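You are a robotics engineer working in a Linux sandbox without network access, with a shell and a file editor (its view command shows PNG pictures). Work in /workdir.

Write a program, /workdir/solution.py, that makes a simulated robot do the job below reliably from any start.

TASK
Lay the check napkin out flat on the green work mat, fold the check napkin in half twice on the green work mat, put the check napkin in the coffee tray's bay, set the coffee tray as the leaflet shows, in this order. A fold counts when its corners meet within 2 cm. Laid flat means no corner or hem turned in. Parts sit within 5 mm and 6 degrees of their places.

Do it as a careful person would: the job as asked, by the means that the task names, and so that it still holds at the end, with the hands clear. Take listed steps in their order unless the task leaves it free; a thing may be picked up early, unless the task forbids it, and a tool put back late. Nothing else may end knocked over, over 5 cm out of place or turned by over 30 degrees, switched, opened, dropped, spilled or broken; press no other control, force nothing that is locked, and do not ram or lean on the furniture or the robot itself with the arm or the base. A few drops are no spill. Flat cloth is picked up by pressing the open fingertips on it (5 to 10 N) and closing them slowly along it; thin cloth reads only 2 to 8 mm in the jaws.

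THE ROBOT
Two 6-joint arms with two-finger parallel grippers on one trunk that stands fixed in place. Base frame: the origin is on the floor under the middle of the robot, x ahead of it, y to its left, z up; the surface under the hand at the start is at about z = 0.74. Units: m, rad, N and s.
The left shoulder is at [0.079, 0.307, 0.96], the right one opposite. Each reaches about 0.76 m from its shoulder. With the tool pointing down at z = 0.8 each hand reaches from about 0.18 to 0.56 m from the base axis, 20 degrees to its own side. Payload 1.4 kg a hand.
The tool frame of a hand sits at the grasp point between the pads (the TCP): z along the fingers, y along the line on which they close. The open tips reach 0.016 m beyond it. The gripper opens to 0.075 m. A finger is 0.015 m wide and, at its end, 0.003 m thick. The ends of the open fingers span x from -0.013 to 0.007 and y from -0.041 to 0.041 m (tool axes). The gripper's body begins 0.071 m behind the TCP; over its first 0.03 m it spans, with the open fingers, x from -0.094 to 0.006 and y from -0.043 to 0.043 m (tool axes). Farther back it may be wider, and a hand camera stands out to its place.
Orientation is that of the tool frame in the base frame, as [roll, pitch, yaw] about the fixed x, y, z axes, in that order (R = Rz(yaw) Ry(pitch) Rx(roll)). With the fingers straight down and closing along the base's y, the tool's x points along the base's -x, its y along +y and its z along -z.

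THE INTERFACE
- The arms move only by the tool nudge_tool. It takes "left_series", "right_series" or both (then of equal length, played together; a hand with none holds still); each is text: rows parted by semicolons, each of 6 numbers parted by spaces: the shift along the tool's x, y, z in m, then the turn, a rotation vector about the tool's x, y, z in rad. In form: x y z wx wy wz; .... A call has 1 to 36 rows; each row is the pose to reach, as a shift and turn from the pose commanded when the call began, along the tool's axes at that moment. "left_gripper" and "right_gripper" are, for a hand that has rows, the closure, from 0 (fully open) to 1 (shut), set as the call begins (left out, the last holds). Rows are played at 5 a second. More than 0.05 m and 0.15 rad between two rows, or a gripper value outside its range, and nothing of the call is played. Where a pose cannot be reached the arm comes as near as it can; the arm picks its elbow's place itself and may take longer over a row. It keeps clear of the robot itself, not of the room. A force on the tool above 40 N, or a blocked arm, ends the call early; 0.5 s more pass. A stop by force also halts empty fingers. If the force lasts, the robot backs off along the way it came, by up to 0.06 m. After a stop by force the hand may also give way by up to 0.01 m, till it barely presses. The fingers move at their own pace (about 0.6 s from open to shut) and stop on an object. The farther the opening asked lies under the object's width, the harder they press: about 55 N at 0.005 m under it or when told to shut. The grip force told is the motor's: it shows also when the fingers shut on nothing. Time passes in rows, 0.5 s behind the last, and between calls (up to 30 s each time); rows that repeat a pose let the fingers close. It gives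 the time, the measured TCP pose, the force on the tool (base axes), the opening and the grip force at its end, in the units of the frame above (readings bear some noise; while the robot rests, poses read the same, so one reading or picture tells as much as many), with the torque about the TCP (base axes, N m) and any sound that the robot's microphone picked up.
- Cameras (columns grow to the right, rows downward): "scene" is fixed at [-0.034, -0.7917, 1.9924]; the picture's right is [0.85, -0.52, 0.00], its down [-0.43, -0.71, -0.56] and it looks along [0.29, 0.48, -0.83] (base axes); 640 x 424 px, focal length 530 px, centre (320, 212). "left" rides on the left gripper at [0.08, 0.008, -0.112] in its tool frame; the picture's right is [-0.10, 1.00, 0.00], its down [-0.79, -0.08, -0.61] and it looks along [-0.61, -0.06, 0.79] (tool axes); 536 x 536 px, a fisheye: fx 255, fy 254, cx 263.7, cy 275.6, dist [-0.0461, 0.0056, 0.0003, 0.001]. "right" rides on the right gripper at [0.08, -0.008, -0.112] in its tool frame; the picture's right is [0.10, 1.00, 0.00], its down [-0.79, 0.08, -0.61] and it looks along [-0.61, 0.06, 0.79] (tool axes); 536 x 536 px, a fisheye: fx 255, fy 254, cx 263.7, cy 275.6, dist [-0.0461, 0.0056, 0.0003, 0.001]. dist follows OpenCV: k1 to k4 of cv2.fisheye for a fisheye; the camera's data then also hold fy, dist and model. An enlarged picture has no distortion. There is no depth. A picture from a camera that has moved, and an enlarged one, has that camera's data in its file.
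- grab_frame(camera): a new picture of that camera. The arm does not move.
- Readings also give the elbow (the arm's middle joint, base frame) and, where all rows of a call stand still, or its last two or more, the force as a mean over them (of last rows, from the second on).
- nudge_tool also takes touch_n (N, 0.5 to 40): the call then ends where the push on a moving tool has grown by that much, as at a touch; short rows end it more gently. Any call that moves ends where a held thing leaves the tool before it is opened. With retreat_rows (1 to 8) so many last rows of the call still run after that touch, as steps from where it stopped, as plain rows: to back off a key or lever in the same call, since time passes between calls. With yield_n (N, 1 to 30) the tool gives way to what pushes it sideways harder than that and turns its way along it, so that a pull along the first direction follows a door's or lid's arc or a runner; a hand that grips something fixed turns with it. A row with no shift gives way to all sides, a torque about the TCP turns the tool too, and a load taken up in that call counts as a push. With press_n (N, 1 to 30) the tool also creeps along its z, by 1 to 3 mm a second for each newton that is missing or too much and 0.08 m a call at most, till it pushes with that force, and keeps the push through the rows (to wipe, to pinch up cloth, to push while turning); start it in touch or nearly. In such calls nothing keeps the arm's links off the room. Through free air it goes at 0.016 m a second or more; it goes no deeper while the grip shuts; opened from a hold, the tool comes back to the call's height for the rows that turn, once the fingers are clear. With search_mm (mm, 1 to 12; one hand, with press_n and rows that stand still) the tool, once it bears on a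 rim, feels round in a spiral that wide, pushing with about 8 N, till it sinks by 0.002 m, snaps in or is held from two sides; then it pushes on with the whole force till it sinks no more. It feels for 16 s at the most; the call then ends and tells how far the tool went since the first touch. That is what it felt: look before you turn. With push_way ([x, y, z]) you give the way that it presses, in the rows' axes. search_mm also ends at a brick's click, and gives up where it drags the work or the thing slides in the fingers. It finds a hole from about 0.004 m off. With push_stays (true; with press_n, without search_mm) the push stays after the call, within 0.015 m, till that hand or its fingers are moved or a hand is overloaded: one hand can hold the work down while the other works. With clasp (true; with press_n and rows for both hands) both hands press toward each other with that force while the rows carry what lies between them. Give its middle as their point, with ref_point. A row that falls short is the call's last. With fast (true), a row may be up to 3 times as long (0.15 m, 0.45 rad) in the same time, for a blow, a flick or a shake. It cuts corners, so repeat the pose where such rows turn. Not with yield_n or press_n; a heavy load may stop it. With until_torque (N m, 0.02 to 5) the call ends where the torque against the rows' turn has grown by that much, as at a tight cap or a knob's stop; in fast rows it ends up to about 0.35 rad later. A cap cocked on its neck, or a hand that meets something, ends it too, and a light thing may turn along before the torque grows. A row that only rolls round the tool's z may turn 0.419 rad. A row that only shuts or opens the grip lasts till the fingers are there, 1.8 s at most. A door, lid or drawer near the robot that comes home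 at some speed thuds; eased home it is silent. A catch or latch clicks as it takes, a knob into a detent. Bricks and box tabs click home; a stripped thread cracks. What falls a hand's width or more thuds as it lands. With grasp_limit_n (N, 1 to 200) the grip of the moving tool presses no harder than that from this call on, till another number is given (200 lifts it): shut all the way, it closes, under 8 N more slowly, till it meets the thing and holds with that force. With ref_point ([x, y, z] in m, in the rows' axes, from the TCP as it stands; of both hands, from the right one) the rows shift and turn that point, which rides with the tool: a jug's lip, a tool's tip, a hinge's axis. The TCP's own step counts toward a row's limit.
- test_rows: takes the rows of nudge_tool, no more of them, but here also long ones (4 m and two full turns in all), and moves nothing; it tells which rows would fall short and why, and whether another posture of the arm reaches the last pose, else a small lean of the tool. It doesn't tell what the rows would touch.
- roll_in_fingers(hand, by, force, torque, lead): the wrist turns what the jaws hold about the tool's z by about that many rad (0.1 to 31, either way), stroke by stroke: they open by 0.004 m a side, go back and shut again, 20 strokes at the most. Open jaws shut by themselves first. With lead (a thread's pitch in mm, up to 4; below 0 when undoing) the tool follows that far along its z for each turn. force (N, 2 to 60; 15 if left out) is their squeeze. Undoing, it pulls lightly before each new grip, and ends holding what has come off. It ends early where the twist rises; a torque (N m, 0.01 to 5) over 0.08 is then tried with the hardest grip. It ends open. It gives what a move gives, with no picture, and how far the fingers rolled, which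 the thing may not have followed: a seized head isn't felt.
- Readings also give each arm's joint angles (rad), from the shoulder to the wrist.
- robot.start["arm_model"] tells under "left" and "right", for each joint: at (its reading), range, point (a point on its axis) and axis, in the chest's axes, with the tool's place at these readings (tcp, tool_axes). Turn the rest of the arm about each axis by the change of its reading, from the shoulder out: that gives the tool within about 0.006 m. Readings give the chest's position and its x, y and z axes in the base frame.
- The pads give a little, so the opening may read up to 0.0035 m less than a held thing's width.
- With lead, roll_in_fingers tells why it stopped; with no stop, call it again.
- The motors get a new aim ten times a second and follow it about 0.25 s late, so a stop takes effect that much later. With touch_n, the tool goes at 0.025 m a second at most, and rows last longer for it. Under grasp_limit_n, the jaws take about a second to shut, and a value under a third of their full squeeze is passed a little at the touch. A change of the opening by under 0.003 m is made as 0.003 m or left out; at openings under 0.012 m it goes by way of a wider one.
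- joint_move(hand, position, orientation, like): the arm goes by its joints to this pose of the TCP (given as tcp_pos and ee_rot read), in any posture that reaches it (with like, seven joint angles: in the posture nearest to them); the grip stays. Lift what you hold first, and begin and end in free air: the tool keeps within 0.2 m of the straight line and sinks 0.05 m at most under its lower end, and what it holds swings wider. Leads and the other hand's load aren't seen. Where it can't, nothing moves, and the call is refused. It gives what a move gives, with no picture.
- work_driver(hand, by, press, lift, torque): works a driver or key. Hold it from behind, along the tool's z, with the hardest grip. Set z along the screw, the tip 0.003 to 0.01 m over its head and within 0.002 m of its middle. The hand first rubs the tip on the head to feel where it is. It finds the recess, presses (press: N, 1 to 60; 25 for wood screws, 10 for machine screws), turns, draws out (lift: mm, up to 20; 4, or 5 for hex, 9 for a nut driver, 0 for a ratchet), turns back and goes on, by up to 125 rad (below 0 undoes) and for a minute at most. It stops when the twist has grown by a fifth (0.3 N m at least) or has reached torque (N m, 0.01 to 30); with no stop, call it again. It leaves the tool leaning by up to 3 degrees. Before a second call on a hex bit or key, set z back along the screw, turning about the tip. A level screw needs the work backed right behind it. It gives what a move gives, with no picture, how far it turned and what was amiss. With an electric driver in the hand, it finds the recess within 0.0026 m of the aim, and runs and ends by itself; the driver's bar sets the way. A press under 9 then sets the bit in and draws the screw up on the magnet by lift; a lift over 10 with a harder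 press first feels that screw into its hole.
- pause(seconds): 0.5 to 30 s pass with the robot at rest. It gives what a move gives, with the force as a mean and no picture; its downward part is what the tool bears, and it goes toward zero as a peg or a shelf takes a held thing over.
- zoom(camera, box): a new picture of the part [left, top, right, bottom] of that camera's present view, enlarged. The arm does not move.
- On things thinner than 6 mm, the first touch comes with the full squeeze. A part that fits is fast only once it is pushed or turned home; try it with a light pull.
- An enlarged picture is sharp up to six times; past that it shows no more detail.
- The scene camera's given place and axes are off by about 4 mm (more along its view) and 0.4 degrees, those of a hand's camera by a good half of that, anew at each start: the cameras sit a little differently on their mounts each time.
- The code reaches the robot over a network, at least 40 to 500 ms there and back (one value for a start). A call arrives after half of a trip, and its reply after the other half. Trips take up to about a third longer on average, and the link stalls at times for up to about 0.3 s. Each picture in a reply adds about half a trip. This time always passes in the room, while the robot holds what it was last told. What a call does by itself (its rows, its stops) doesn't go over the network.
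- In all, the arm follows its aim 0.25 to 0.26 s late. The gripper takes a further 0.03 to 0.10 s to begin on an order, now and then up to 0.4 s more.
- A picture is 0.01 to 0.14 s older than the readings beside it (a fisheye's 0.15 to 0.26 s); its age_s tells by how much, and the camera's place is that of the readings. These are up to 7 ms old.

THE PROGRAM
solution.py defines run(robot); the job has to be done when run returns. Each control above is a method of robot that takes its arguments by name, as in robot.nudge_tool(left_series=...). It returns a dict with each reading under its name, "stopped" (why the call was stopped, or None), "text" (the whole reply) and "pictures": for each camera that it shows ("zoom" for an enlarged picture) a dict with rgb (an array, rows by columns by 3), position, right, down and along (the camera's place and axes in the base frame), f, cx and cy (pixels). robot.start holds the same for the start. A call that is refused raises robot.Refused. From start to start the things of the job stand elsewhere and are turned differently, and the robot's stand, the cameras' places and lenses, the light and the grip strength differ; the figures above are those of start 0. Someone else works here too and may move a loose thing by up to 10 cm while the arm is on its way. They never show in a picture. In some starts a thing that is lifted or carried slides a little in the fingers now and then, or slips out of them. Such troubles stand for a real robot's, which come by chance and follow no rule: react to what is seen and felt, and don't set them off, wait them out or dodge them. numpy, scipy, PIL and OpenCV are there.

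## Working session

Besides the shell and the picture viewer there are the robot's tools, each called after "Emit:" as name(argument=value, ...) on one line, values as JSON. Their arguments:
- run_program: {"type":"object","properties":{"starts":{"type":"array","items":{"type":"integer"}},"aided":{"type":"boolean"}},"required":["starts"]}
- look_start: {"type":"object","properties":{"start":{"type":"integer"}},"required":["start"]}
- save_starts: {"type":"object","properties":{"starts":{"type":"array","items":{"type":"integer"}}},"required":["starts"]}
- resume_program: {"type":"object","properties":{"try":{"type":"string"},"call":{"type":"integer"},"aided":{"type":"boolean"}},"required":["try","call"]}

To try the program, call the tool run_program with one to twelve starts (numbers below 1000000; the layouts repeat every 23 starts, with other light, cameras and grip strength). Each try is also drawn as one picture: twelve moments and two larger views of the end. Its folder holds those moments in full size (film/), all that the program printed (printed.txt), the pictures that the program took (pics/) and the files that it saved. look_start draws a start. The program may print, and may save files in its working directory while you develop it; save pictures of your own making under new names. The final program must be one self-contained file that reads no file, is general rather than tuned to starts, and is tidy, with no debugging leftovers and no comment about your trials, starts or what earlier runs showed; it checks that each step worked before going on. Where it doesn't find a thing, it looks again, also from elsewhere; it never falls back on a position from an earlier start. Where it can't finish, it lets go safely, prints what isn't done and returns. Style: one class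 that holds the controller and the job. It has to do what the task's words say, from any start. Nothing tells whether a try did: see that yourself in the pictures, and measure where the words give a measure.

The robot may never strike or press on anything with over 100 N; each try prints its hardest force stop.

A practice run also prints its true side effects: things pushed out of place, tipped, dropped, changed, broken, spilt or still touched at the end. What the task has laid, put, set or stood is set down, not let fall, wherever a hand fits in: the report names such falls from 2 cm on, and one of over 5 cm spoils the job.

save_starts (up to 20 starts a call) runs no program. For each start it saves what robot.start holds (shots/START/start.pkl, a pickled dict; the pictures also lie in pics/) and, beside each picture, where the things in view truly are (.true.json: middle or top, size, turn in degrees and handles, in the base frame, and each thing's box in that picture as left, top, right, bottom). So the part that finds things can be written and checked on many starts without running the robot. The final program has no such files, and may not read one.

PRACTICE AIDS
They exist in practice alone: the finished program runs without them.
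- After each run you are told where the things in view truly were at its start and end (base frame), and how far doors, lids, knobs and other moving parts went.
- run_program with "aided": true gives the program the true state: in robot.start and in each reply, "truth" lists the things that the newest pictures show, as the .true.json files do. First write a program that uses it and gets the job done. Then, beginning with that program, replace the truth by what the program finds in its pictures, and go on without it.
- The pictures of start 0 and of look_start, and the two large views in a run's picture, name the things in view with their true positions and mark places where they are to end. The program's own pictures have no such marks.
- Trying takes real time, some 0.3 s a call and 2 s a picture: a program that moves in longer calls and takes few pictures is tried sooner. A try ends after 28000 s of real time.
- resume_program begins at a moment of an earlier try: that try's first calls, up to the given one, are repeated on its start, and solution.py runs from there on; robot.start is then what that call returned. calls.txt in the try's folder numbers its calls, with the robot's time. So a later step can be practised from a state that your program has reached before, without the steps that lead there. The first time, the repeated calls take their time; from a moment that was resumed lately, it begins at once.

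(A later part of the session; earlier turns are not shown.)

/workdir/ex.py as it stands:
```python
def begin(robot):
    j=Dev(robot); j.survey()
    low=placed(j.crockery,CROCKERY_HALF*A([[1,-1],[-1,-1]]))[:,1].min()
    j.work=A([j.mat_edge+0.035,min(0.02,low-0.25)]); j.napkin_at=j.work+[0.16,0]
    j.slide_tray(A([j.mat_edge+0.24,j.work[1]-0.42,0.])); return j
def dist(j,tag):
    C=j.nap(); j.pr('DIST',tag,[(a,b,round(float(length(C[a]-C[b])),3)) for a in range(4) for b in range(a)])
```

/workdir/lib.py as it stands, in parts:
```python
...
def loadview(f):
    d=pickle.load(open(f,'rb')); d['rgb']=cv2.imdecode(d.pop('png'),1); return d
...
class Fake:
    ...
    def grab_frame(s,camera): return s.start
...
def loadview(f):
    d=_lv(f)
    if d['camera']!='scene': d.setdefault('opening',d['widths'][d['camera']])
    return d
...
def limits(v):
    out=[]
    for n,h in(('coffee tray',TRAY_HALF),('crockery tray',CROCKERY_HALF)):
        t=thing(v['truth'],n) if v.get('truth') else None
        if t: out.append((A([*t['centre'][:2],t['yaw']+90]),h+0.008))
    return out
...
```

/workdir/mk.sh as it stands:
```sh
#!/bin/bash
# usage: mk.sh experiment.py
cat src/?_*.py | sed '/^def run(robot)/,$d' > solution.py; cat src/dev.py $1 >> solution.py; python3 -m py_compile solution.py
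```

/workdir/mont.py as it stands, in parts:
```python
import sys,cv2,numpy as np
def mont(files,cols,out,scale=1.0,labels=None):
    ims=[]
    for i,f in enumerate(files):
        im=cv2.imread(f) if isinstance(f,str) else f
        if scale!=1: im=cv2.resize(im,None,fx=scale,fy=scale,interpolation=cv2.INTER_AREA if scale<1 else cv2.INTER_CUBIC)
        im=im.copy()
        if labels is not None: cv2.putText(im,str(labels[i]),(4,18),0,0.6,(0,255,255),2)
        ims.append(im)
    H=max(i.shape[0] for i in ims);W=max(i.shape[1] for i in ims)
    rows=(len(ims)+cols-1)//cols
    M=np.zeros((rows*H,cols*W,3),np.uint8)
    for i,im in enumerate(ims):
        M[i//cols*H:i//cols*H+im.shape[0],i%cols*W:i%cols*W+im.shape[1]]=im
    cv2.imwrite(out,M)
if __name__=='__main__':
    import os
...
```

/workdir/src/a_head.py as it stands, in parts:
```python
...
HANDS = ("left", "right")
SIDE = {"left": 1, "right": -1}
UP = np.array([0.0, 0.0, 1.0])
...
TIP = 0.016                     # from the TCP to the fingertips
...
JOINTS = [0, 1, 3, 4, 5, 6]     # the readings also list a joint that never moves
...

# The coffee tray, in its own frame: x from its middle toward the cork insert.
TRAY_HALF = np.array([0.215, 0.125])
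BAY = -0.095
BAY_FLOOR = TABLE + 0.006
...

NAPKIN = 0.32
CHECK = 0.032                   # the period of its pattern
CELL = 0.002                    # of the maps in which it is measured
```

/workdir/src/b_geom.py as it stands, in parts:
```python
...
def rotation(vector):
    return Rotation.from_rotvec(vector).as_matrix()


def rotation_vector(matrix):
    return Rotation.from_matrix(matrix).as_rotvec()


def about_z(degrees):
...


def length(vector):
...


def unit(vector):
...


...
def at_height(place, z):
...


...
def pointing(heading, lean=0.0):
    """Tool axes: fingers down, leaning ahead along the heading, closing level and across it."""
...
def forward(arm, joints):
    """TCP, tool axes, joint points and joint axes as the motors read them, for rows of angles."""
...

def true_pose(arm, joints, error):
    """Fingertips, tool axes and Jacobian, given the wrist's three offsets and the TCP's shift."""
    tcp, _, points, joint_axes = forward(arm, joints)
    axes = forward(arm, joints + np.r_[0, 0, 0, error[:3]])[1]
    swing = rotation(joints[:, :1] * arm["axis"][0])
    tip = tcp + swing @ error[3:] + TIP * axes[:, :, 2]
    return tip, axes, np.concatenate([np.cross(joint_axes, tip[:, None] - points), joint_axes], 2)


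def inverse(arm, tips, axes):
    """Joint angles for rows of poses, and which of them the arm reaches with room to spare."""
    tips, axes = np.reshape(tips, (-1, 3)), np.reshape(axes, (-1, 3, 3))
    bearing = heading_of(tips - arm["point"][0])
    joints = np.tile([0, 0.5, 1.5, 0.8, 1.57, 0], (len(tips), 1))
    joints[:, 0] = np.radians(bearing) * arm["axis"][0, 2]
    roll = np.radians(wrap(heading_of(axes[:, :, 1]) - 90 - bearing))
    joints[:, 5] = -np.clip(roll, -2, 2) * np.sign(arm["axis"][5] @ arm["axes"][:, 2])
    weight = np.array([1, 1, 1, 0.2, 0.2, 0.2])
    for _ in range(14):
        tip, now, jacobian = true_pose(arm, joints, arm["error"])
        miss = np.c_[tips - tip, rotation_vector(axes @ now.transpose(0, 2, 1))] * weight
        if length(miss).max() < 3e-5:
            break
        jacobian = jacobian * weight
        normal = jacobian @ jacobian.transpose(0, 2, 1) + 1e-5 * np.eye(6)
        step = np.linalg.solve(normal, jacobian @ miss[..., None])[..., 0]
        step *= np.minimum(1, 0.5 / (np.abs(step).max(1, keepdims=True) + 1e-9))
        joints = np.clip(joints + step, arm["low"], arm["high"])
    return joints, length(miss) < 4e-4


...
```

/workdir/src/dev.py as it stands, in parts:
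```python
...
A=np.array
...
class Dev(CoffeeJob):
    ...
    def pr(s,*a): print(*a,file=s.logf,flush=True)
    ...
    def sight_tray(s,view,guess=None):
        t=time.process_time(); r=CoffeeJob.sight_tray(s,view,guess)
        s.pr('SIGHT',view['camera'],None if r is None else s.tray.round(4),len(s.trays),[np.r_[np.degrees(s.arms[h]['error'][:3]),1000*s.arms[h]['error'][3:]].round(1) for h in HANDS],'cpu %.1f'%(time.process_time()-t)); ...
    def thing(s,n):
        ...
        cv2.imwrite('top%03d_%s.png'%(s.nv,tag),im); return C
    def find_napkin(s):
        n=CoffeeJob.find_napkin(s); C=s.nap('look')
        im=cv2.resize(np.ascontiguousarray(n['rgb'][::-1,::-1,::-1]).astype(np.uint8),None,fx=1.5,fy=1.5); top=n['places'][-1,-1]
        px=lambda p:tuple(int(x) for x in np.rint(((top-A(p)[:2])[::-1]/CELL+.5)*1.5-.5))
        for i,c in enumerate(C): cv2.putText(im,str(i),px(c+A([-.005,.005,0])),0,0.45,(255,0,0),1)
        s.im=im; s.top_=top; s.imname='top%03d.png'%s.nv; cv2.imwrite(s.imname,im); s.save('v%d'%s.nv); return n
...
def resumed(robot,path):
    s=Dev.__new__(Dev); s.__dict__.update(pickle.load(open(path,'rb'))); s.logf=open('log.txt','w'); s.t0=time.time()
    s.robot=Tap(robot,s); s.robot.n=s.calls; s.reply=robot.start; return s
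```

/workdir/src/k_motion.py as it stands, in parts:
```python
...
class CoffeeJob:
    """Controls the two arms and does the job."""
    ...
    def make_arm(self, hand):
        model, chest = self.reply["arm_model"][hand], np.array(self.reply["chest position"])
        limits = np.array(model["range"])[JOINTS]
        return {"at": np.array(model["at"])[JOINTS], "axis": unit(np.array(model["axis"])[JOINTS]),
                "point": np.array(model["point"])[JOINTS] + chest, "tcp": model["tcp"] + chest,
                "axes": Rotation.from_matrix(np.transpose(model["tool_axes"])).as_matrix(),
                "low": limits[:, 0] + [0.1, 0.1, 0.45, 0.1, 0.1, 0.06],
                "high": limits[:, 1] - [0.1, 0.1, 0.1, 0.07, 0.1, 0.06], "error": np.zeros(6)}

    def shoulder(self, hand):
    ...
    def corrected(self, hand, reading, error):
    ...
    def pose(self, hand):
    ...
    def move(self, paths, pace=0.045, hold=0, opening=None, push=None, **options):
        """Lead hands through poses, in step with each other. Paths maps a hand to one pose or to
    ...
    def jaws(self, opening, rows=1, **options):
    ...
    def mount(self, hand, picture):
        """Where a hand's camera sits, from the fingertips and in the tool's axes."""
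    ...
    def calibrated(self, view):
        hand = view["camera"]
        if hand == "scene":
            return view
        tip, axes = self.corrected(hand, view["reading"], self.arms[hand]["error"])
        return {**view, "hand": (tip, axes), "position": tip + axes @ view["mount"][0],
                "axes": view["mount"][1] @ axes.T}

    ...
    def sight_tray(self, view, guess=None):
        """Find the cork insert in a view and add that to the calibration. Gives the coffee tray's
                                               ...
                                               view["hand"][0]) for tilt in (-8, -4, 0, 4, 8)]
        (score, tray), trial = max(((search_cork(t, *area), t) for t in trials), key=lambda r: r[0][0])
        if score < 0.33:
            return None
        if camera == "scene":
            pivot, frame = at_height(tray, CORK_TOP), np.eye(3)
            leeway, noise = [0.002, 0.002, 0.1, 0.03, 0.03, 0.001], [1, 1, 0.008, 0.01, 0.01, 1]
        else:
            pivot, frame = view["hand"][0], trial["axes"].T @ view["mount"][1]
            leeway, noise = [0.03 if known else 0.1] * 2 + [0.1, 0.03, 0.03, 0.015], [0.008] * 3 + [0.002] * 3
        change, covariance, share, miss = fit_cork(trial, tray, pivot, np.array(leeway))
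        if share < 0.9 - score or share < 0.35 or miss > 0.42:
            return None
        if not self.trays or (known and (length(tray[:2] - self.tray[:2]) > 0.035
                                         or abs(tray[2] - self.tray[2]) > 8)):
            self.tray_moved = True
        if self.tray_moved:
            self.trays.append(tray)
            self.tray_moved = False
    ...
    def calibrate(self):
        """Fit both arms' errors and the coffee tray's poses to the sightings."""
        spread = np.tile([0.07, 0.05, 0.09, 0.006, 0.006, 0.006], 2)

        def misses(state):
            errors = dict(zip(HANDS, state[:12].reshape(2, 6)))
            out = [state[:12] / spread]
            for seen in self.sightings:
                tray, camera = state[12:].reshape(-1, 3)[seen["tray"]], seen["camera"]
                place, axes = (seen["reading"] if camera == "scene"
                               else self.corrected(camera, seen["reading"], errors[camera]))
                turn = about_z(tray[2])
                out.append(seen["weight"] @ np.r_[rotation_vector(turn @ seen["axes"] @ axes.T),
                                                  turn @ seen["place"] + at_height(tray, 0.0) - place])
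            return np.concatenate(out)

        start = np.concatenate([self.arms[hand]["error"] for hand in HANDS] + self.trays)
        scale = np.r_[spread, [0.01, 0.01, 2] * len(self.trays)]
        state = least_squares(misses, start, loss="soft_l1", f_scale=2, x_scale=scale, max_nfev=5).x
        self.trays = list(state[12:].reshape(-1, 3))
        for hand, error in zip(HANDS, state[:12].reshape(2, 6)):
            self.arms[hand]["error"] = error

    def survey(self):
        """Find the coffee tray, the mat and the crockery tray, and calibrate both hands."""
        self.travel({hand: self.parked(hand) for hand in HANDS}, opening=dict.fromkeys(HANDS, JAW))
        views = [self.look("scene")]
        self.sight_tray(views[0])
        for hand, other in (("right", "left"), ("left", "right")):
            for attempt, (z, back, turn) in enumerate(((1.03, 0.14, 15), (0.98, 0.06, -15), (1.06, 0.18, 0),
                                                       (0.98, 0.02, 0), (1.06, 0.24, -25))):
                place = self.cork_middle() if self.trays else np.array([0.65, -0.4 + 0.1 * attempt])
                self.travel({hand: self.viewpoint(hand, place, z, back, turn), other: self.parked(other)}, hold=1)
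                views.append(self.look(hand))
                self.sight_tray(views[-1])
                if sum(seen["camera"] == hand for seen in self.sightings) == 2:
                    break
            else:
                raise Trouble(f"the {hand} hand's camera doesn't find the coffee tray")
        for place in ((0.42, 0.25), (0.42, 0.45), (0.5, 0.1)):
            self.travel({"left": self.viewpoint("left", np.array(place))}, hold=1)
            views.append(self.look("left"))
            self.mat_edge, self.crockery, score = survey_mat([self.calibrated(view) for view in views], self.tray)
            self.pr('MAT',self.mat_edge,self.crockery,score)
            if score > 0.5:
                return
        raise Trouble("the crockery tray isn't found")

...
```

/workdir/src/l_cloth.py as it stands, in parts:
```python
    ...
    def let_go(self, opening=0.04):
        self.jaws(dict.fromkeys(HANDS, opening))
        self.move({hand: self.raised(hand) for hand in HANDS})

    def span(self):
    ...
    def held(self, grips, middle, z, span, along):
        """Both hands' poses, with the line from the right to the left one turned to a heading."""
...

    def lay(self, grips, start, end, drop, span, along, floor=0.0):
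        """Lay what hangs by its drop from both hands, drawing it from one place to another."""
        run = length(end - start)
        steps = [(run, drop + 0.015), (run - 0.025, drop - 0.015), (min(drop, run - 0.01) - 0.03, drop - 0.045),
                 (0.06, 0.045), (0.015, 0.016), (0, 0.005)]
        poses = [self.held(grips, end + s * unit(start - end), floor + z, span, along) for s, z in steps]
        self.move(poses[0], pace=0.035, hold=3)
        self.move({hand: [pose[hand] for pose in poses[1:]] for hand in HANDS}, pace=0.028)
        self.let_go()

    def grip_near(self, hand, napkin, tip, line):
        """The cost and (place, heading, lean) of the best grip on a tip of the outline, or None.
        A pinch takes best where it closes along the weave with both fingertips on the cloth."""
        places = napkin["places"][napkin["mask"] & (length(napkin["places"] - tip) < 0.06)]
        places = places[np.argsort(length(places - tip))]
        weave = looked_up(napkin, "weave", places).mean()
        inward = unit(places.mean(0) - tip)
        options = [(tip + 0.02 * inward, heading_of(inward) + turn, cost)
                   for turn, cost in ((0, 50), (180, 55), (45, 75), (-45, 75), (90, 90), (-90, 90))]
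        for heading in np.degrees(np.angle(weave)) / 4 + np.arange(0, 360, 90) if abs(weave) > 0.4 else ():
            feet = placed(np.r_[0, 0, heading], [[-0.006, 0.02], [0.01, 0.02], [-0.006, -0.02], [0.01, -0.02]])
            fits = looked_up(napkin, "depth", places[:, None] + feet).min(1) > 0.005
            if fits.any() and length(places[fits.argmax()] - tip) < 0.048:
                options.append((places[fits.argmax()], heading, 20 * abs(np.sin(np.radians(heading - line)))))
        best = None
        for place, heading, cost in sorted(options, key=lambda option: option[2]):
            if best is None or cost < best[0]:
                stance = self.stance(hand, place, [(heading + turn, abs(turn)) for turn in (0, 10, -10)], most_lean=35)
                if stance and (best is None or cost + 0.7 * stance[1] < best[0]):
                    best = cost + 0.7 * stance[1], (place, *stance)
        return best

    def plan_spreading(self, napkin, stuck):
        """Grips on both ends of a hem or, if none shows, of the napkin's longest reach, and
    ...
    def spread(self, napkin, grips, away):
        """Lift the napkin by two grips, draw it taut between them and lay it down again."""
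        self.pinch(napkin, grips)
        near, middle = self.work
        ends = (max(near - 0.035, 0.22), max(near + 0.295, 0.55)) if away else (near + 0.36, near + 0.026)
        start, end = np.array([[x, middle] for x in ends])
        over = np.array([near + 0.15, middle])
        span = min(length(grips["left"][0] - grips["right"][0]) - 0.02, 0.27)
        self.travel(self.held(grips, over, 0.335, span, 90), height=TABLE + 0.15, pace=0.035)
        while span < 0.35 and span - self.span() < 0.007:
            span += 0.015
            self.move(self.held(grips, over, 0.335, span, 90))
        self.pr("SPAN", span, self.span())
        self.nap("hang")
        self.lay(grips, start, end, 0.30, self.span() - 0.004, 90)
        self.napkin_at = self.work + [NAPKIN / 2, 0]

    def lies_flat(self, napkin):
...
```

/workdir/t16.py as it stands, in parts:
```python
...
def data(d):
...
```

Emit:
run_program(starts=[0,14,6,3], aided=true)

```text
start 0: the program ran to its end; ended at 131 s after 84 calls; force stops 0; side effects: none; picture: runs/019_start0/film.png
truly, at the start (base frame, m): check napkin middle [0.481, -0.065, 0.763], its own corners [[0.52, 0.063, 0.743], [0.489, -0.054, 0.74], [0.372, -0.16, 0.741], [0.527, -0.074, 0.751]], 20% lying open; coffee tray's bay top [0.476, -0.371, 0.746], turned -75.0 degrees; coffee tray middle [0.567, -0.346, 0.75], turned -75.0 degrees; blue coffee beaker middle [0.34, 0.325, 0.771], turned -94.0 degrees; blue coffee beaker middle [0.419, 0.234, 0.771], turned -94.0 degrees; cream pourer middle [0.504, 0.229, 0.778], turned -94.0 degrees; small tumbler middle [0.51, 0.313, 0.782], turned -94.0 degrees; small tumbler middle [0.589, 0.223, 0.782], turned -94.0 degrees; yellow sugar pot middle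 [0.425, 0.319, 0.77], turned -94.0 degrees; sugar pot lid middle [0.335, 0.24, 0.759], turned -94.0 degrees; crockery tray middle [0.465, 0.274, 0.746], turned -94.0 degrees
truly, at the end (base frame, m): check napkin middle [0.398, 0.082, 0.757], its own corners [[0.496, 0.141, 0.741], [0.41, 0.088, 0.74], [0.283, -0.028, 0.741], [0.438, 0.081, 0.769]], 20% lying open; green work mat top [0.52, -0.05, 0.74], turned 0.0 degrees; coffee tray's bay top [0.373, -0.227, 0.746], turned -37.0 degrees; coffee tray middle [0.43, -0.151, 0.75], turned -37.0 degrees; blue coffee beaker middle [0.34, 0.325, 0.771], turned -94.0 degrees; blue coffee beaker middle [0.419, 0.234, 0.771], turned -94.0 degrees; cream pourer middle [0.504, 0.229, 0.778], turned -94.0 degrees; small tumbler middle [0.51, 0.313, 0.782], turned -94.0 degrees; small tumbler middle [0.589, 0.223, 0.782], turned -94.0 degrees; yellow sugar pot middle [0.425, 0.319, 0.77], turned -94.0 degrees; sugar pot lid middle [0.335, 0.24, 0.759], turned -94.0 degrees; crockery tray middle [0.465, 0.274, 0.746], turned -94.0 degrees; coffee tray leaflet middle [0.816, 0.117, 0.873], turned -92.0 degrees

start 14: the program ran to its end; ended at 134 s after 99 calls; force stops 0; side effects: none; picture: runs/019_start14/film.png
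truly, at the start (base frame, m): check napkin middle [0.531, 0.035, 0.763], its own corners [[0.57, 0.163, 0.743], [0.539, 0.046, 0.74], [0.422, -0.06, 0.741], [0.577, 0.026, 0.751]], 20% lying open; coffee tray's bay top [0.512, -0.258, 0.746], turned -87.0 degrees; coffee tray middle [0.607, -0.253, 0.75], turned -87.0 degrees; blue coffee beaker middle [0.39, 0.456, 0.771], turned -92.0 degrees; blue coffee beaker middle [0.471, 0.367, 0.771], turned -92.0 degrees; cream pourer middle [0.556, 0.364, 0.778], turned -92.0 degrees; small tumbler middle [0.559, 0.449, 0.782], turned -92.0 degrees; small tumbler middle [0.641, 0.36, 0.782], turned -92.0 degrees; yellow sugar pot middle [0.475, 0.452, 0.77], turned -92.0 degrees; sugar pot lid middle [0.386, 0.371, 0.759], turned -92.0 degrees; crockery tray middle [0.515, 0.408, 0.746], turned -92.0 degrees
truly, at the end (base frame, m): check napkin middle [0.46, 0.092, 0.756], its own corners [[0.561, 0.179, 0.741], [0.478, 0.109, 0.741], [0.336, -0.007, 0.741], [0.483, 0.096, 0.771]], 21% lying open; green work mat top [0.57, 0.05, 0.74], turned 0.0 degrees; coffee tray's bay top [0.427, -0.218, 0.746], turned -39.0 degrees; coffee tray middle [0.486, -0.144, 0.75], turned -39.0 degrees; blue coffee beaker middle [0.39, 0.456, 0.771], turned -92.0 degrees; blue coffee beaker middle [0.471, 0.367, 0.771], turned -92.0 degrees; cream pourer middle [0.556, 0.364, 0.778], turned -92.0 degrees; small tumbler middle [0.559, 0.449, 0.782], turned -92.0 degrees; small tumbler middle [0.641, 0.36, 0.782], turned -92.0 degrees; yellow sugar pot middle [0.475, 0.452, 0.77], turned -92.0 degrees; sugar pot lid middle [0.386, 0.371, 0.759], turned -92.0 degrees

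start 6: the program ran to its end; ended at 134 s after 93 calls; force stops 0; side effects: none; picture: runs/019_start6/film.png
truly, at the start (base frame, m): check napkin middle [0.481, -0.065, 0.763], its own corners [[0.52, 0.063, 0.743], [0.489, -0.054, 0.74], [0.372, -0.16, 0.741], [0.527, -0.074, 0.751]], 20% lying open; green work mat top [0.52, -0.05, 0.74], turned 0.0 degrees; coffee tray's bay top [0.478, -0.372, 0.746], turned -104.0 degrees; coffee tray middle [0.57, -0.395, 0.75], turned -104.0 degrees; blue coffee beaker middle [0.364, 0.262, 0.771], turned -82.0 degrees; blue coffee beaker middle [0.459, 0.189, 0.771], turned -82.0 degrees; cream pourer middle [0.543, 0.2, 0.778], turned -82.0 degrees; small tumbler middle [0.532, 0.285, 0.782], turned -82.0 degrees; small tumbler middle [0.628, 0.212, 0.782], turned -82.0 degrees; yellow sugar pot middle [0.448, 0.273, 0.77], turned -82.0 degrees; sugar pot lid middle [0.375, 0.178, 0.759], turned -82.0 degrees; crockery tray middle [0.496, 0.237, 0.746], turned -82.0 degrees
truly, at the end (base frame, m): check napkin middle [0.382, 0.064, 0.758], its own corners [[0.499, 0.093, 0.767], [0.395, 0.087, 0.741], [0.262, -0.042, 0.741], [0.396, 0.081, 0.774]], 19% lying open; green work mat top [0.52, -0.05, 0.74], turned 0.0 degrees; coffee tray's bay top [0.371, -0.218, 0.746], turned -36.0 degrees; coffee tray middle [0.427, -0.142, 0.75], turned -36.0 degrees; blue coffee beaker middle [0.364, 0.262, 0.771], turned -82.0 degrees; blue coffee beaker middle [0.459, 0.189, 0.771], turned -82.0 degrees; cream pourer middle [0.543, 0.2, 0.778], turned -82.0 degrees; small tumbler middle [0.532, 0.285, 0.782], turned -82.0 degrees; small tumbler middle [0.628, 0.212, 0.782], turned -82.0 degrees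; yellow sugar pot middle [0.448, 0.273, 0.77], turned -82.0 degrees; sugar pot lid middle [0.375, 0.178, 0.759], turned -82.0 degrees; crockery tray middle [0.496, 0.237, 0.746], turned -82.0 degrees

start 3: the program ran to its end; ended at 178 s after 108 calls; force stops 0; side effects: none; picture: runs/019_start3/film.png
truly, at the start (base frame, m): check napkin middle [0.425, 0.035, 0.762], its own corners [[0.462, 0.161, 0.741], [0.439, 0.046, 0.74], [0.321, -0.051, 0.747], [0.468, 0.016, 0.775]], 21% lying open; green work mat top [0.47, 0.05, 0.74], turned 0.0 degrees; coffee tray's bay top [0.346, -0.141, 0.746], turned -94.0 degrees; coffee tray middle [0.441, -0.147, 0.75], turned -94.0 degrees; blue coffee beaker middle [0.29, 0.402, 0.771], turned -78.0 degrees; blue coffee beaker middle [0.391, 0.337, 0.771], turned -78.0 degrees; cream pourer middle [0.474, 0.356, 0.778], turned -78.0 degrees; small tumbler middle [0.456, 0.439, 0.782], turned -78.0 degrees; small tumbler middle [0.557, 0.374, 0.782], turned -78.0 degrees; yellow sugar pot middle [0.373, 0.42, 0.77], turned -78.0 degrees; sugar pot lid middle [0.308, 0.319, 0.759], turned -78.0 degrees; crockery tray middle [0.423, 0.388, 0.746], turned -78.0 degrees
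truly, at the end (base frame, m): check napkin middle [0.336, 0.044, 0.759], its own corners [[0.439, 0.154, 0.749], [0.36, 0.09, 0.741], [0.218, -0.077, 0.741], [0.342, 0.026, 0.777]], 25% lying open; green work mat top [0.47, 0.05, 0.74], turned 0.0 degrees; coffee tray's bay top [0.334, -0.214, 0.746], turned -38.0 degrees; coffee tray middle [0.392, -0.139, 0.75], turned -38.0 degrees; blue coffee beaker middle [0.29, 0.402, 0.771], turned -78.0 degrees; blue coffee beaker middle [0.391, 0.337, 0.771], turned -78.0 degrees; cream pourer middle [0.474, 0.356, 0.778], turned -78.0 degrees; small tumbler middle [0.456, 0.439, 0.782], turned -78.0 degrees; small tumbler middle [0.557, 0.374, 0.782], turned -78.0 degrees; yellow sugar pot middle [0.373, 0.42, 0.77], turned -78.0 degrees; sugar pot lid middle [0.308, 0.319, 0.759], turned -78.0 degrees
```

```bash
cd /workdir && cat > t18.py <<'E'
from t16 import *
for d in sys.argv[1:]:
    D=data(d); j=CoffeeJob(Fake(int(d.split('start')[1])))
    for h in HANDS:
        arm=j.arms[h]; S=[s for s in D if s['h']==h]; Q=A([s['r'][0] for s in S]); keys=sorted({tuple(s['true']) for s in S})
        p0,R0,pts,axs=forward(arm,Q); line=''
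        for mode in('old','q','qb','qtb','qtbr'):
            def model(x,Q):
                p,R=forward(arm,Q+x[:6]*(1 if mode[0]=='q' else A([0,0,0,1,1,1])))[:2]
                if mode[0]=='o': p=forward(arm,Q)[0]+rotation(Q[:,:1]*arm['axis'][0])@x[:3]*0.1
                if 't' in mode: p=p+R@x[6:9]
                if 'r' in mode: W=rotation(x[12:15]); R=W@R; p=(p-[.4,0,.8])@W.T+[.4,0,.8]
                if 'b' in mode: p=p+x[9:12]
                return p,R
            def res(x,show=False):
                p,R=model(x,Q); out=[]
                for s,pp,RR,pm,Rm in zip(S,p,R,p0,R0):
                    k=keys.index(tuple(s['true'])); T=about_z(s['true'][2]+x[15+k]); ax=RR@Rm.T@s['r'][2]; tip=pp+s['r'][1]-pm+TIP*ax[:,2]
                    out.append(np.r_[rotation_vector(T@s['axes']@ax.T),T@s['place']+at_height(s['true'],0.)-tip])
                out=A(out)
                if show: return np.sqrt((out**2).mean(0))*[57.3,57.3,57.3,1e3,1e3,1e3]
                W=[np.linalg.cholesky(np.linalg.inv(4*s['cov']+np.diag(np.square([.004]*3+[.001]*3)))).T for s in S]
                return np.r_[np.concatenate([w@o for w,o in zip(W,out)]),x/np.r_[[.05]*6,[.004]*3,[.03]*3,[.02]*3,[.35]*len(keys)]]
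            f=least_squares(res,np.zeros(15+len(keys)),loss='soft_l1',f_scale=2); x=f.x; line+=' %s %3.0f'%(mode,f.cost)
            if mode=='qtb':
                Qr=np.r_[arm['at'][None],inverse(arm,A([0.4,0.1*SIDE[h],0.78]),pointing(0))[0]]
                keep='rms %s dq %s t %s b %s e(start,work) %s'%(res(x,True),np.degrees(x[:6]),1e3*x[6:9],(1e3*x[9:12]).round(),(1e3*(model(x,Qr)[0]-forward(arm,Qr)[0])).round().tolist())
        print(d[9:],h[0],len(S),line,keep)
E
python3 t18.py 018_start11 019_start0 019_start14 019_start6 019_start3
```

```text
11 l 11  old  46 q  30 qb  26 qtb  19 qtbr  14 rms [0.4 0.5 0.4 4.  2.4 2.1] dq [-0.8  0.7  0.2  1.  -2.3  1. ] t [-1.7  0.2 -7.9] b [ 4.  6. -4.] e(start,work) [[4.0, 1.0, -1.0], [-1.0, 8.0, -0.0]]
11 r 15  old 129 q 201 qb  52 qtb  34 qtbr  30 rms [0.5 0.3 0.2 1.9 2.9 1.1] dq [ 0.2  1.5 -2.7 -4.3  0.6  2.9] t [-4.1  1.6 -1.2] b [-30.  -4.  -1.] e(start,work) [[-4.0, 20.0, 2.0], [1.0, 13.0, -2.0]]
0 l 10  old  43 q  32 qb  17 qtb  14 qtbr   9 rms [0.4 0.5 0.2 4.1 3.1 4.3] dq [-0.4  0.8  0.2  2.3 -0.3  0.8] t [-1.1 -2.4 -3.2] b [12.  3.  1.] e(start,work) [[3.0, -3.0, 2.0], [3.0, 8.0, -0.0]]
0 r 13  old  48 q  50 qb  16 qtb  12 qtbr   9 rms [0.5 0.1 0.2 0.7 2.3 1. ] dq [ 0.2 -0.6  0.3  2.2  0.4  0.7] t [-2.   1.6 -1.3] b [ 9. -2. -6.] e(start,work) [[1.0, -3.0, -1.0], [2.0, -4.0, -0.0]]
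14 l 11  old  18 q  15 qb  13 qtb  10 qtbr   9 rms [0.2 0.3 0.2 2.8 1.2 0.9] dq [-0.1  0.7 -0.5 -0.3  0.8 -3.3] t [-2.1 -0.1  0.5] b [-5. -3.  3.] e(start,work) [[-1.0, 4.0, 2.0], [1.0, 1.0, -1.0]]
14 r 21  old  79 q  75 qb  35 qtb  23 qtbr  19 rms [0.4 0.2 0.2 0.9 1.5 1.6] dq [ 0.3 -0.2 -0.3  3.5  0.9  1.2] t [-1.3  3.4 -2.8] b [10. -2. -8.] e(start,work) [[1.0, -5.0, -1.0], [2.0, -4.0, -1.0]]
6 l 11  old  21 q  23 qb  12 qtb   9 qtbr   7 rms [0.3 0.3 0.3 6.3 1.9 3.6] dq [ 0.3  0.7 -0.5  3.5  1.4 -1.2] t [ 1.4 -0.6 -2.7] b [10. -2. -1.] e(start,work) [[-3.0, -3.0, 5.0], [-2.0, 7.0, 2.0]]
6 r 18  old  92 q  96 qb  41 qtb  25 qtbr  15 rms [0.5 0.3 0.2 1.2 1.9 1.3] dq [-0.2 -0.7  0.   2.7 -0.9 -3.7] t [ 2.1  0.6 -3.7] b [11.  0. -8.] e(start,work) [[-2.0, -0.0, 1.0], [0.0, -5.0, 3.0]]
3 l 11  old  39 q  27 qb  25 qtb  15 qtbr  10 rms [0.4 0.4 0.3 2.6 1.6 2.2] dq [ 0.5  0.7 -0.3  2.5  1.7  0. ] t [ 2.6 -0.8 -2.2] b [10.  2. -1.] e(start,work) [[-1.0, 6.0, 0.0], [-2.0, 8.0, -1.0]]
3 r 21  old 101 q 117 qb  28 qtb  28 qtbr  23 rms [0.5 0.4 0.2 2.2 2.1 1.1] dq [-0.5 -0.   0.8  2.6 -0.6 -1.7] t [-0.1  0.4  0.1] b [13.  2. -1.] e(start,work) [[3.0, -8.0, -2.0], [-0.0, -8.0, -1.0]]
```

```bash
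cd /workdir && cat >> t18.py <<'E'
        FIT=globals().setdefault('FIT',[]); FIT.append((h,arm,XQ))
best=[]
for X in(.25,.3,.35,.4,.45,.5):
  for Y in(.1,.2,.25,.3,.35,.4):
    for Z in(.76,.85,.96):
      for rad in(0,1):
        E=[]
        for h,arm,x in FIT:
            p=A([X,Y*SIDE[h],Z]); q=inverse(arm,p,pointing(0,20*rad))[0]; E.append(forward(arm,q+x[:6])[0][0]+x[9:12]-forward(arm,q)[0][0])
        best.append((round(1e3*np.sqrt(np.mean(np.square(E))),2),X,Y,Z,rad,(1e3*np.sqrt(np.mean(np.square(E),0))).round(1).tolist()))
for b in sorted(best)[:6]: print(b)
E
sed -i "s/                Qr=np.r_/                XQ=x.copy(); Qr=np.r_/; s/for mode in('old','q','qb','qtb','qtbr')/for mode in('qtb',)/; s/^        print(d\[9/        0 and print(d[9/" t18.py; python3 t18.py 018_start11 019_start0 019_start14 019_start6 019_start3
```

```text
(np.float64(2.37), 0.35, 0.3, 0.96, 0, [1.4, 2.5, 2.9])
(np.float64(2.39), 0.3, 0.3, 0.96, 0, [1.4, 2.6, 2.9])
(np.float64(2.42), 0.35, 0.3, 0.85, 0, [1.7, 2.5, 2.9])
(np.float64(2.43), 0.3, 0.3, 0.85, 0, [1.8, 2.6, 2.8])
(np.float64(2.45), 0.4, 0.3, 0.96, 0, [1.5, 2.6, 3.0])
(np.float64(2.48), 0.25, 0.3, 0.96, 0, [1.4, 2.6, 3.1])
```

```bash
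cd /workdir && python3 - <<'E'
s=open('src/b_geom.py').read()
a=s.index("def true_pose"); b=s.index("def inverse")
s=s[:a]+'''def true_pose(arm, joints, error):
    """Fingertips, tool axes and Jacobian, given the joints' offsets and the arm's shift."""
    tcp, axes, points, joint_axes = forward(arm, joints + error[:6])
    tip = tcp + TIP * axes[:, :, 2]
    return tip + error[6:9], axes, np.concatenate([np.cross(joint_axes, tip[:, None] - points), joint_axes], 2)


'''+s[b:]
open('src/b_geom.py','w').write(s)
s=open('src/a_head.py').read()
s=s.replace("\n\n# The coffee tray, in","""
# How far off an arm may be: its joints, its fingertips at the home pose, its camera's mount.
ARM_SPREAD = np.array([0.008, 0.012, 0.016, 0.05, 0.025, 0.04] + [0.003] * 6)

# The coffee tray, in""")
open('src/a_head.py','w').write(s)
s=open('src/k_motion.py').read()
s=s.replace('''        return {"at": np.array(model["at"])[JOINTS], "axis": unit(np.array(model["axis"])[JOINTS]),
                "point": np.array(model["point"])[JOINTS] + chest, "tcp": model["tcp"] + chest,
                "axes": Rotation.from_matrix(np.transpose(model["tool_axes"])).as_matrix(),
                "low": limits[:, 0] + [0.1, 0.1, 0.45, 0.1, 0.1, 0.06],
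                "high": limits[:, 1] - [0.1, 0.1, 0.1, 0.07, 0.1, 0.06], "error": np.zeros(6)}
''','''        arm = {"at": np.array(model["at"])[JOINTS], "axis": unit(np.array(model["axis"])[JOINTS]),
               "point": np.array(model["point"])[JOINTS] + chest, "tcp": model["tcp"] + chest,
               "axes": Rotation.from_matrix(np.transpose(model["tool_axes"])).as_matrix(),
               "low": limits[:, 0] + [0.1, 0.1, 0.45, 0.1, 0.1, 0.06],
               "high": limits[:, 1] - [0.1, 0.1, 0.1, 0.07, 0.1, 0.06], "error": np.zeros(12)}
        return {**arm, "home": inverse(arm, [0.35, 0.3 * SIDE[hand], 0.9], pointing(0))[0]}
''')
s=s.replace('''        tip, axes = self.corrected(hand, view["reading"], self.arms[hand]["error"])
        return {**view, "hand": (tip, axes), "position": tip + axes @ view["mount"][0],
''','''        error = self.arms[hand]["error"]
        tip, axes = self.corrected(hand, view["reading"], error)
        return {**view, "hand": (tip, axes), "position": tip + axes @ (view["mount"][0] + error[9:]),
''')
s=s.replace('''            pivot, frame = view["hand"][0], trial["axes"].T @ view["mount"][1]
            leeway, noise = [0.03 if known else 0.1] * 2 + [0.1, 0.03, 0.03, 0.015], [0.008] * 3 + [0.002] * 3
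''','''            frame = trial["axes"].T @ view["mount"][1]
            pivot = trial["position"] - frame @ view["mount"][0]
            leeway, noise = [0.03 if known else 0.1] * 2 + [0.1, 0.03, 0.03, 0.015], [0.006] * 3 + [0.0012] * 3
''')
a=s.index("        spread = np.tile([0.07"); b=s.index("    def survey")
s=s[:a]+'''        def misses(state):
            errors, out = dict(zip(HANDS, state[:24].reshape(2, 12))), []
            for arm, error in zip(self.arms.values(), errors.values()):
                at_home = np.diff(forward(arm, arm["home"] + [0 * error[:6], error[:6]])[0], axis=0)[0]
                out.append((error + np.r_[np.zeros(6), at_home, 0, 0, 0]) / ARM_SPREAD)
            for seen in self.sightings:
                tray, camera = state[24:].reshape(-1, 3)[seen["tray"]], seen["camera"]
                place, axes = seen["reading"]
                if camera != "scene":
                    place, axes = self.corrected(camera, seen["reading"], errors[camera])
                    place = place + axes @ errors[camera][9:]
                turn = about_z(tray[2])
                out.append(seen["weight"] @ np.r_[rotation_vector(turn @ seen["axes"] @ axes.T),
                                                  turn @ seen["place"] + at_height(tray, 0.0) - place])
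            return np.concatenate(out)

        start = np.concatenate([self.arms[hand]["error"] for hand in HANDS] + self.trays)
        scale = np.r_[ARM_SPREAD, ARM_SPREAD, [0.01, 0.01, 2] * len(self.trays)]
        state = least_squares(misses, start, loss="soft_l1", f_scale=2, x_scale=scale, max_nfev=6).x
        self.trays = list(state[24:].reshape(-1, 3))
        for hand, error in zip(HANDS, state[:24].reshape(2, 12)):
            self.arms[hand]["error"] = error

'''.replace("place, axes = seen[\"reading\"]\n                if","place, axes = seen[\"reading\"][-2:]\n                if")+s[b:]
open('src/k_motion.py','w').write(s)
s=open('src/dev.py').read()
s=s.replace("np.r_[np.degrees(s.arms[h]['error'][:3]),1000*s.arms[h]['error'][3:]].round(1)","np.r_[np.degrees(s.arms[h]['error'][:6]),1000*s.arms[h]['error'][6:]].round(1).tolist()")
open('src/dev.py','w').write(s)
E
cat > t19.py <<'E'
from t16 import *
import time
for d in sys.argv[1:]:
    D=data(d); j=CoffeeJob(Fake(int(d.split('start')[1]))); t0=time.time()
    for f in sorted(glob.glob(f'runs/{d}/view*.pkl'))[:8]:
        v=loadview(f)
        if v['by']=='survey' and sum(s['camera']==v['camera'] for s in j.sightings)<2: j.sight_tray(j.calibrated(v))
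    line='%s n%d %.1fs tray %s'%(d[4:],len(j.sightings),time.time()-t0,(j.tray-D[0]['true'])*[1e3,1e3,1])
    for h in HANDS:
        E=[]; e=j.arms[h]['error']
        for s in D:
            if s['h']==h:
                T=about_z(s['true'][2]); p,ax=j.corrected(h,s['r'],e); E.append(np.r_[1e3*(p+ax@e[9:]-T@s['place']-at_height(s['true'],0.)),np.degrees(rotation_vector(ax@(T@s['axes']).T))])
        line+='\n   %s mean %s sd %s'%(h[0],np.mean(E,0),np.std(E,0))
    print(line)
E
python3 t19.py 018_start11 019_start0 019_start14 019_start6 019_start3
```

```text
start11 n5 3.2s tray [ 4.9 -3.5 -0.5]
   l mean [ 1.9 -3.9 -0.   0.3 -0.4 -0. ] sd [4.6 2.4 2.7 0.4 0.3 0.4]
   r mean [ 8.1 -2.6  3.8 -0.2  0.3 -0.3] sd [3.2 2.2 1.9 0.5 0.2 0.4]
start0 n5 3.4s tray [0.9 1.6 0.2]
   l mean [ 0.5  0.1 -0.2 -0.   0.3  0.3] sd [3.8 2.4 3.7 0.4 0.1 0.2]
   r mean [ 1.   1.2 -0.  -0.  -0.1  0.2] sd [1.5 2.7 1.  0.5 0.2 0.2]
start14 n5 2.7s tray [4.3 3.1 0.3]
   l mean [ 1.8  1.4  0.3 -0.  -0.2  0.7] sd [2.1 1.1 2.3 0.2 0.3 0.3]
   r mean [ 3.2 -0.   0.1  0.6 -0.1  0.7] sd [2.  1.4 1.4 0.4 0.3 0.3]
start6 n5 1.8s tray [ 4.3 -2.3  0.1]
   l mean [ 8.4 -1.1 -3.9 -0.4  0.1 -0.5] sd [4.7 2.1 3.7 0.2 0.2 0.2]
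   r mean [ 2.5  0.7 -0.7  0.2 -0.2 -0.4] sd [2.2 2.1 1.4 0.6 0.2 0.2]
start3 n4 2.2s tray [ 4.8 -1.9 -0.7]
   l mean [ 5.2 -1.4  0.5 -0.1  0.1 -0.3] sd [1.8 1.7 2.9 0.3 0.3 0.3]
   r mean [ 1.6 -0.5  2.   0.1 -0.2 -0.7] sd [2.3 2.4 1.1 0.6 0.5 0.2]
```

```bash
cd /workdir && sed -i 's/^NAPKIN = 0.32$/NAPKIN = 0.325/; s/^CHECK = 0.032 /CHECK = 0.0325/' src/a_head.py && python3 - <<'E'
s=open('src/dev.py').read()
s=s.replace("s.reply=robot.start; return s","""s.reply=robot.start
    if 'home' not in s.arms['left']:
        for h,arm in s.arms.items(): arm['error']=np.zeros(12); arm['home']=inverse(arm,[0.35,0.3*SIDE[h],0.9],pointing(0))[0]
        s.calibrate(); s.calibrate(); s.mounts={h:(A([0.0804,0.0079*SIDE[h],-0.128]),None) for h in HANDS}
    return s
def variant():
    import glob
    return max(int(f.split('/')[-1][:3]) for f in glob.glob('/workdir/runs/*'))""")
open('src/dev.py','w').write(s)
s=open('src/l_cloth.py').read()
a=s.index("    def lay("); b=s.index("    def grip_near")
s=s[:a]+'''    def lay(self, grips, start, end, drop, span, along, tilt=0.0, iron=0.0, floor=0.0):
        """Lay what hangs by its drop from both hands, drawing it from one place to another.
        With the fingertips tilted ahead, the hem beyond them can't roll under."""
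        run, back = length(end - start), unit(start - end)
        steps = [(run, drop + 0.015, 0), (run - 0.025, drop - 0.015, 0), (min(drop, run - 0.01) - 0.03, drop - 0.045, 0),
                 (0.06, 0.055, 1), (0.008, 0.022, 1), (0, 0.006, 1)]
        poses = [{hand: (tip, rotation(share * np.radians(tilt) * np.cross(UP, np.r_[back, 0])) @ axes)
                  for hand, (tip, axes) in self.held(grips, end + s * back, floor + z, span, along).items()}
                 for s, z, share in steps]
        self.move(poses[0], pace=0.035, hold=3)
        self.move({hand: [pose[hand] for pose in poses[1:]] for hand in HANDS}, pace=0.028)
        self.snap("down")
        if iron:
            self.move(self.held(grips, end, floor + 0.003, span, along), push=dict.fromkeys(HANDS, -iron * UP))
            self.snap("iron")
        self.let_go(self.P.get("op", 0.04))

'''+s[b:]
s=s.replace("""        self.jaws(dict.fromkeys(HANDS, opening))
        self.move({hand: self.raised""","""        self.jaws(dict.fromkeys(HANDS, opening))
        self.snap("open")
        self.move({hand: self.raised""")
s=s.replace("""self.span() - 0.004, 90)""","""self.span() - self.P.get("slack", 0.004), 90, self.P.get("tilt", 0), self.P.get("iron", 0))""")
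open('src/l_cloth.py','w').write(s)
s=open('src/dev.py').read()
s=s.replace("    def find_napkin(s):","""    P={}
    def snap(s,tag):
        for h in s.P.get('snap',()):
            im=s.robot.grab_frame(camera=h)['pictures'][h]['rgb']; s.ns=getattr(s,'ns',0)+1
            cv2.imwrite('snap%03d_%s_%s.png'%(s.ns,h[0],tag),im[110:340,150:380,::-1])
    def find_napkin(s):""")
open('src/dev.py','w').write(s)
E
python3 -c "
from lib import *
print(rotation(np.radians(30)*np.cross(UP,[1,0,0]))@[0,0,-1])"
grep SAVED runs/016_start19/log.txt | head -4
cat ex.py - > e9.py <<'E'
def run(robot):
    j=resumed(robot,'/workdir/runs/016_start19/state_v15.pkl'); k=variant(); j.pr('VARIANT',k)
    j.P=[dict(tilt=35),dict(tilt=35,iron=3),dict(tilt=0,iron=3)][k%3]; j.P['snap']=HANDS; j.pr(j.P)
    n=j.find_napkin(); j.spread(n,*j.plan_spreading(n,0)); n=j.find_napkin(); j.lies_flat(n)
E
./mk.sh e9.py
```

```text
[-0.5    0.    -0.866]
SAVED v9 call 22 clock 38.5
SAVED v12 call 45 clock 79.6
SAVED v15 call 64 clock 115.2
SAVED v18 call 83 clock 148.8
```

Emit:
resume_program(try="016_start19", call=64, aided=true)

```text
start 19: the program ran to its end; ended at 164 s after 35 calls; force stops 0; side effects: none; picture: runs/020_start19/film.png
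truly, at the start (base frame, m): check napkin middle [0.481, 0.035, 0.763], its own corners [[0.52, 0.163, 0.743], [0.489, 0.046, 0.74], [0.372, -0.06, 0.741], [0.527, 0.026, 0.751]], 20% lying open; coffee tray's bay top [0.449, -0.318, 0.746], turned -87.0 degrees; coffee tray middle [0.544, -0.313, 0.75], turned -87.0 degrees; blue coffee beaker middle [0.341, 0.409, 0.771], turned -86.0 degrees; blue coffee beaker middle [0.431, 0.329, 0.771], turned -86.0 degrees; cream pourer middle [0.516, 0.335, 0.778], turned -86.0 degrees; small tumbler middle [0.511, 0.42, 0.782], turned -86.0 degrees; small tumbler middle [0.601, 0.34, 0.782], turned -86.0 degrees; yellow sugar pot middle [0.426, 0.414, 0.77], turned -86.0 degrees; sugar pot lid middle [0.347, 0.324, 0.759], turned -86.0 degrees; crockery tray middle [0.471, 0.375, 0.746], turned -86.0 degrees
truly, at the end (base frame, m): check napkin middle [0.45, 0.018, 0.742], its own corners [[0.296, 0.192, 0.741], [0.616, 0.178, 0.741], [0.611, -0.154, 0.741], [0.286, -0.142, 0.741]], 96% lying open; green work mat top [0.52, 0.05, 0.74], turned 0.0 degrees; coffee tray middle [0.498, -0.394, 0.75], turned -89.0 degrees; blue coffee beaker middle [0.341, 0.409, 0.771], turned -86.0 degrees; blue coffee beaker middle [0.431, 0.329, 0.771], turned -86.0 degrees; cream pourer middle [0.516, 0.335, 0.778], turned -86.0 degrees; small tumbler middle [0.511, 0.42, 0.782], turned -86.0 degrees; small tumbler middle [0.601, 0.34, 0.782], turned -86.0 degrees; yellow sugar pot middle [0.426, 0.414, 0.77], turned -86.0 degrees; sugar pot lid middle [0.347, 0.324, 0.759], turned -86.0 degrees; crockery tray middle [0.471, 0.375, 0.746], turned -86.0 degrees
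```

```bash
cd /workdir; d=$(ls -d runs/* | tail -1); echo $d; grep -E "VARIANT|tilt|QUAD|NAP|SPAN|SHIFT" $d/log.txt | cut -c1-200; python3 -c "
from lib import *
fs=sorted(glob.glob('$d/snap*.png')); mont([cv2.imread(f) for f in fs]+[cv2.imread(sorted(glob.glob('$d/top*.png'))[-1])[100:330,100:330]],7,'v/a.png',1,[f[-10:-4] for f in fs]+[''])"
```

```text
runs/020_start19
VARIANT 20
{'tilt': 0, 'iron': 3, 'snap': ('left', 'right')}
NAP look [[0.306, 0.198, 0.741], [0.631, 0.186, 0.741], [0.622, -0.148, 0.741], [0.301, -0.115, 0.741]] 0.95 0.751
SHIFT left [-0.01  -0.002] 0.98482484
SHIFT right [-0.002  0.002] 0.98199236
SPAN 0.3282498915871436 0.31435953633720987
NAP hang [[0.445, 0.193, 1.063], [0.457, 0.184, 0.786], [0.44, -0.144, 0.784], [0.444, -0.136, 1.055]] 0.06 1.09
NAP look [[0.296, 0.192, 0.741], [0.616, 0.178, 0.741], [0.611, -0.154, 0.741], [0.286, -0.142, 0.741]] 0.96 0.753
QUAD area 1.03 [[0.293, -0.141], [0.616, -0.154], [0.623, 0.177], [0.299, 0.195]] short [0.001 0.002 0.001 0.006] stray 0.007 sides [0.336 0.323 0.331 0.324] skew -0.013
```

View /workdir/v/a.png

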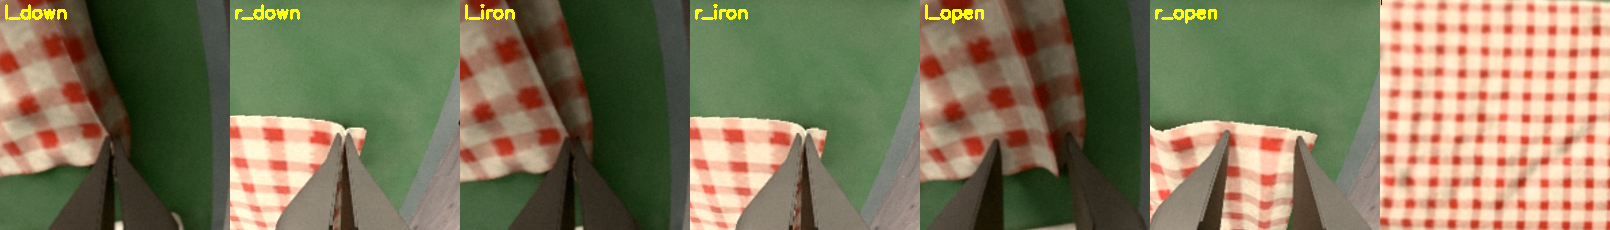

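Emit:
resume_program(try="016_start19", call=64, aided=true)

```text
start 19: the program ran to its end; ended at 163 s after 32 calls; force stops 0; side effects: none; picture: runs/021_start19/film.png
truly, at the start (base frame, m): check napkin middle [0.481, 0.035, 0.763], its own corners [[0.52, 0.163, 0.743], [0.489, 0.046, 0.74], [0.372, -0.06, 0.741], [0.527, 0.026, 0.751]], 20% lying open; coffee tray's bay top [0.449, -0.318, 0.746], turned -87.0 degrees; coffee tray middle [0.544, -0.313, 0.75], turned -87.0 degrees; blue coffee beaker middle [0.341, 0.409, 0.771], turned -86.0 degrees; blue coffee beaker middle [0.431, 0.329, 0.771], turned -86.0 degrees; cream pourer middle [0.516, 0.335, 0.778], turned -86.0 degrees; small tumbler middle [0.511, 0.42, 0.782], turned -86.0 degrees; small tumbler middle [0.601, 0.34, 0.782], turned -86.0 degrees; yellow sugar pot middle [0.426, 0.414, 0.77], turned -86.0 degrees; sugar pot lid middle [0.347, 0.324, 0.759], turned -86.0 degrees; crockery tray middle [0.471, 0.375, 0.746], turned -86.0 degrees
truly, at the end (base frame, m): check napkin middle [0.446, 0.016, 0.742], its own corners [[0.294, 0.189, 0.741], [0.614, 0.176, 0.741], [0.608, -0.155, 0.741], [0.283, -0.142, 0.741]], 97% lying open; green work mat top [0.52, 0.05, 0.74], turned 0.0 degrees; coffee tray middle [0.498, -0.394, 0.75], turned -89.0 degrees; blue coffee beaker middle [0.341, 0.409, 0.771], turned -86.0 degrees; blue coffee beaker middle [0.431, 0.329, 0.771], turned -86.0 degrees; cream pourer middle [0.516, 0.335, 0.778], turned -86.0 degrees; small tumbler middle [0.511, 0.42, 0.782], turned -86.0 degrees; small tumbler middle [0.601, 0.34, 0.782], turned -86.0 degrees; yellow sugar pot middle [0.426, 0.414, 0.77], turned -86.0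 degrees; sugar pot lid middle [0.347, 0.324, 0.759], turned -86.0 degrees; crockery tray middle [0.471, 0.375, 0.746], turned -86.0 degrees
```

Emit:
resume_program(try="016_start19", call=64, aided=true)

```text
start 19: the program ran to its end; ended at 161 s after 30 calls; force stops 0; side effects: none; picture: runs/022_start19/film.png
truly, at the start (base frame, m): check napkin middle [0.481, 0.035, 0.763], its own corners [[0.52, 0.163, 0.743], [0.489, 0.046, 0.74], [0.372, -0.06, 0.741], [0.527, 0.026, 0.751]], 20% lying open; coffee tray's bay top [0.449, -0.318, 0.746], turned -87.0 degrees; coffee tray middle [0.544, -0.313, 0.75], turned -87.0 degrees; blue coffee beaker middle [0.341, 0.409, 0.771], turned -86.0 degrees; blue coffee beaker middle [0.431, 0.329, 0.771], turned -86.0 degrees; cream pourer middle [0.516, 0.335, 0.778], turned -86.0 degrees; small tumbler middle [0.511, 0.42, 0.782], turned -86.0 degrees; small tumbler middle [0.601, 0.34, 0.782], turned -86.0 degrees; yellow sugar pot middle [0.426, 0.414, 0.77], turned -86.0 degrees; sugar pot lid middle [0.347, 0.324, 0.759], turned -86.0 degrees; crockery tray middle [0.471, 0.375, 0.746], turned -86.0 degrees
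truly, at the end (base frame, m): check napkin middle [0.446, 0.017, 0.742], its own corners [[0.293, 0.192, 0.741], [0.613, 0.176, 0.741], [0.609, -0.155, 0.741], [0.282, -0.138, 0.741]], 96% lying open; green work mat top [0.52, 0.05, 0.74], turned 0.0 degrees; coffee tray middle [0.498, -0.394, 0.75], turned -89.0 degrees; blue coffee beaker middle [0.341, 0.409, 0.771], turned -86.0 degrees; blue coffee beaker middle [0.431, 0.329, 0.771], turned -86.0 degrees; cream pourer middle [0.516, 0.335, 0.778], turned -86.0 degrees; small tumbler middle [0.511, 0.42, 0.782], turned -86.0 degrees; small tumbler middle [0.601, 0.34, 0.782], turned -86.0 degrees; yellow sugar pot middle [0.426, 0.414, 0.77], turned -86.0 degrees; sugar pot lid middle [0.347, 0.324, 0.759], turned -86.0 degrees; crockery tray middle [0.471, 0.375, 0.746], turned -86.0 degrees
```

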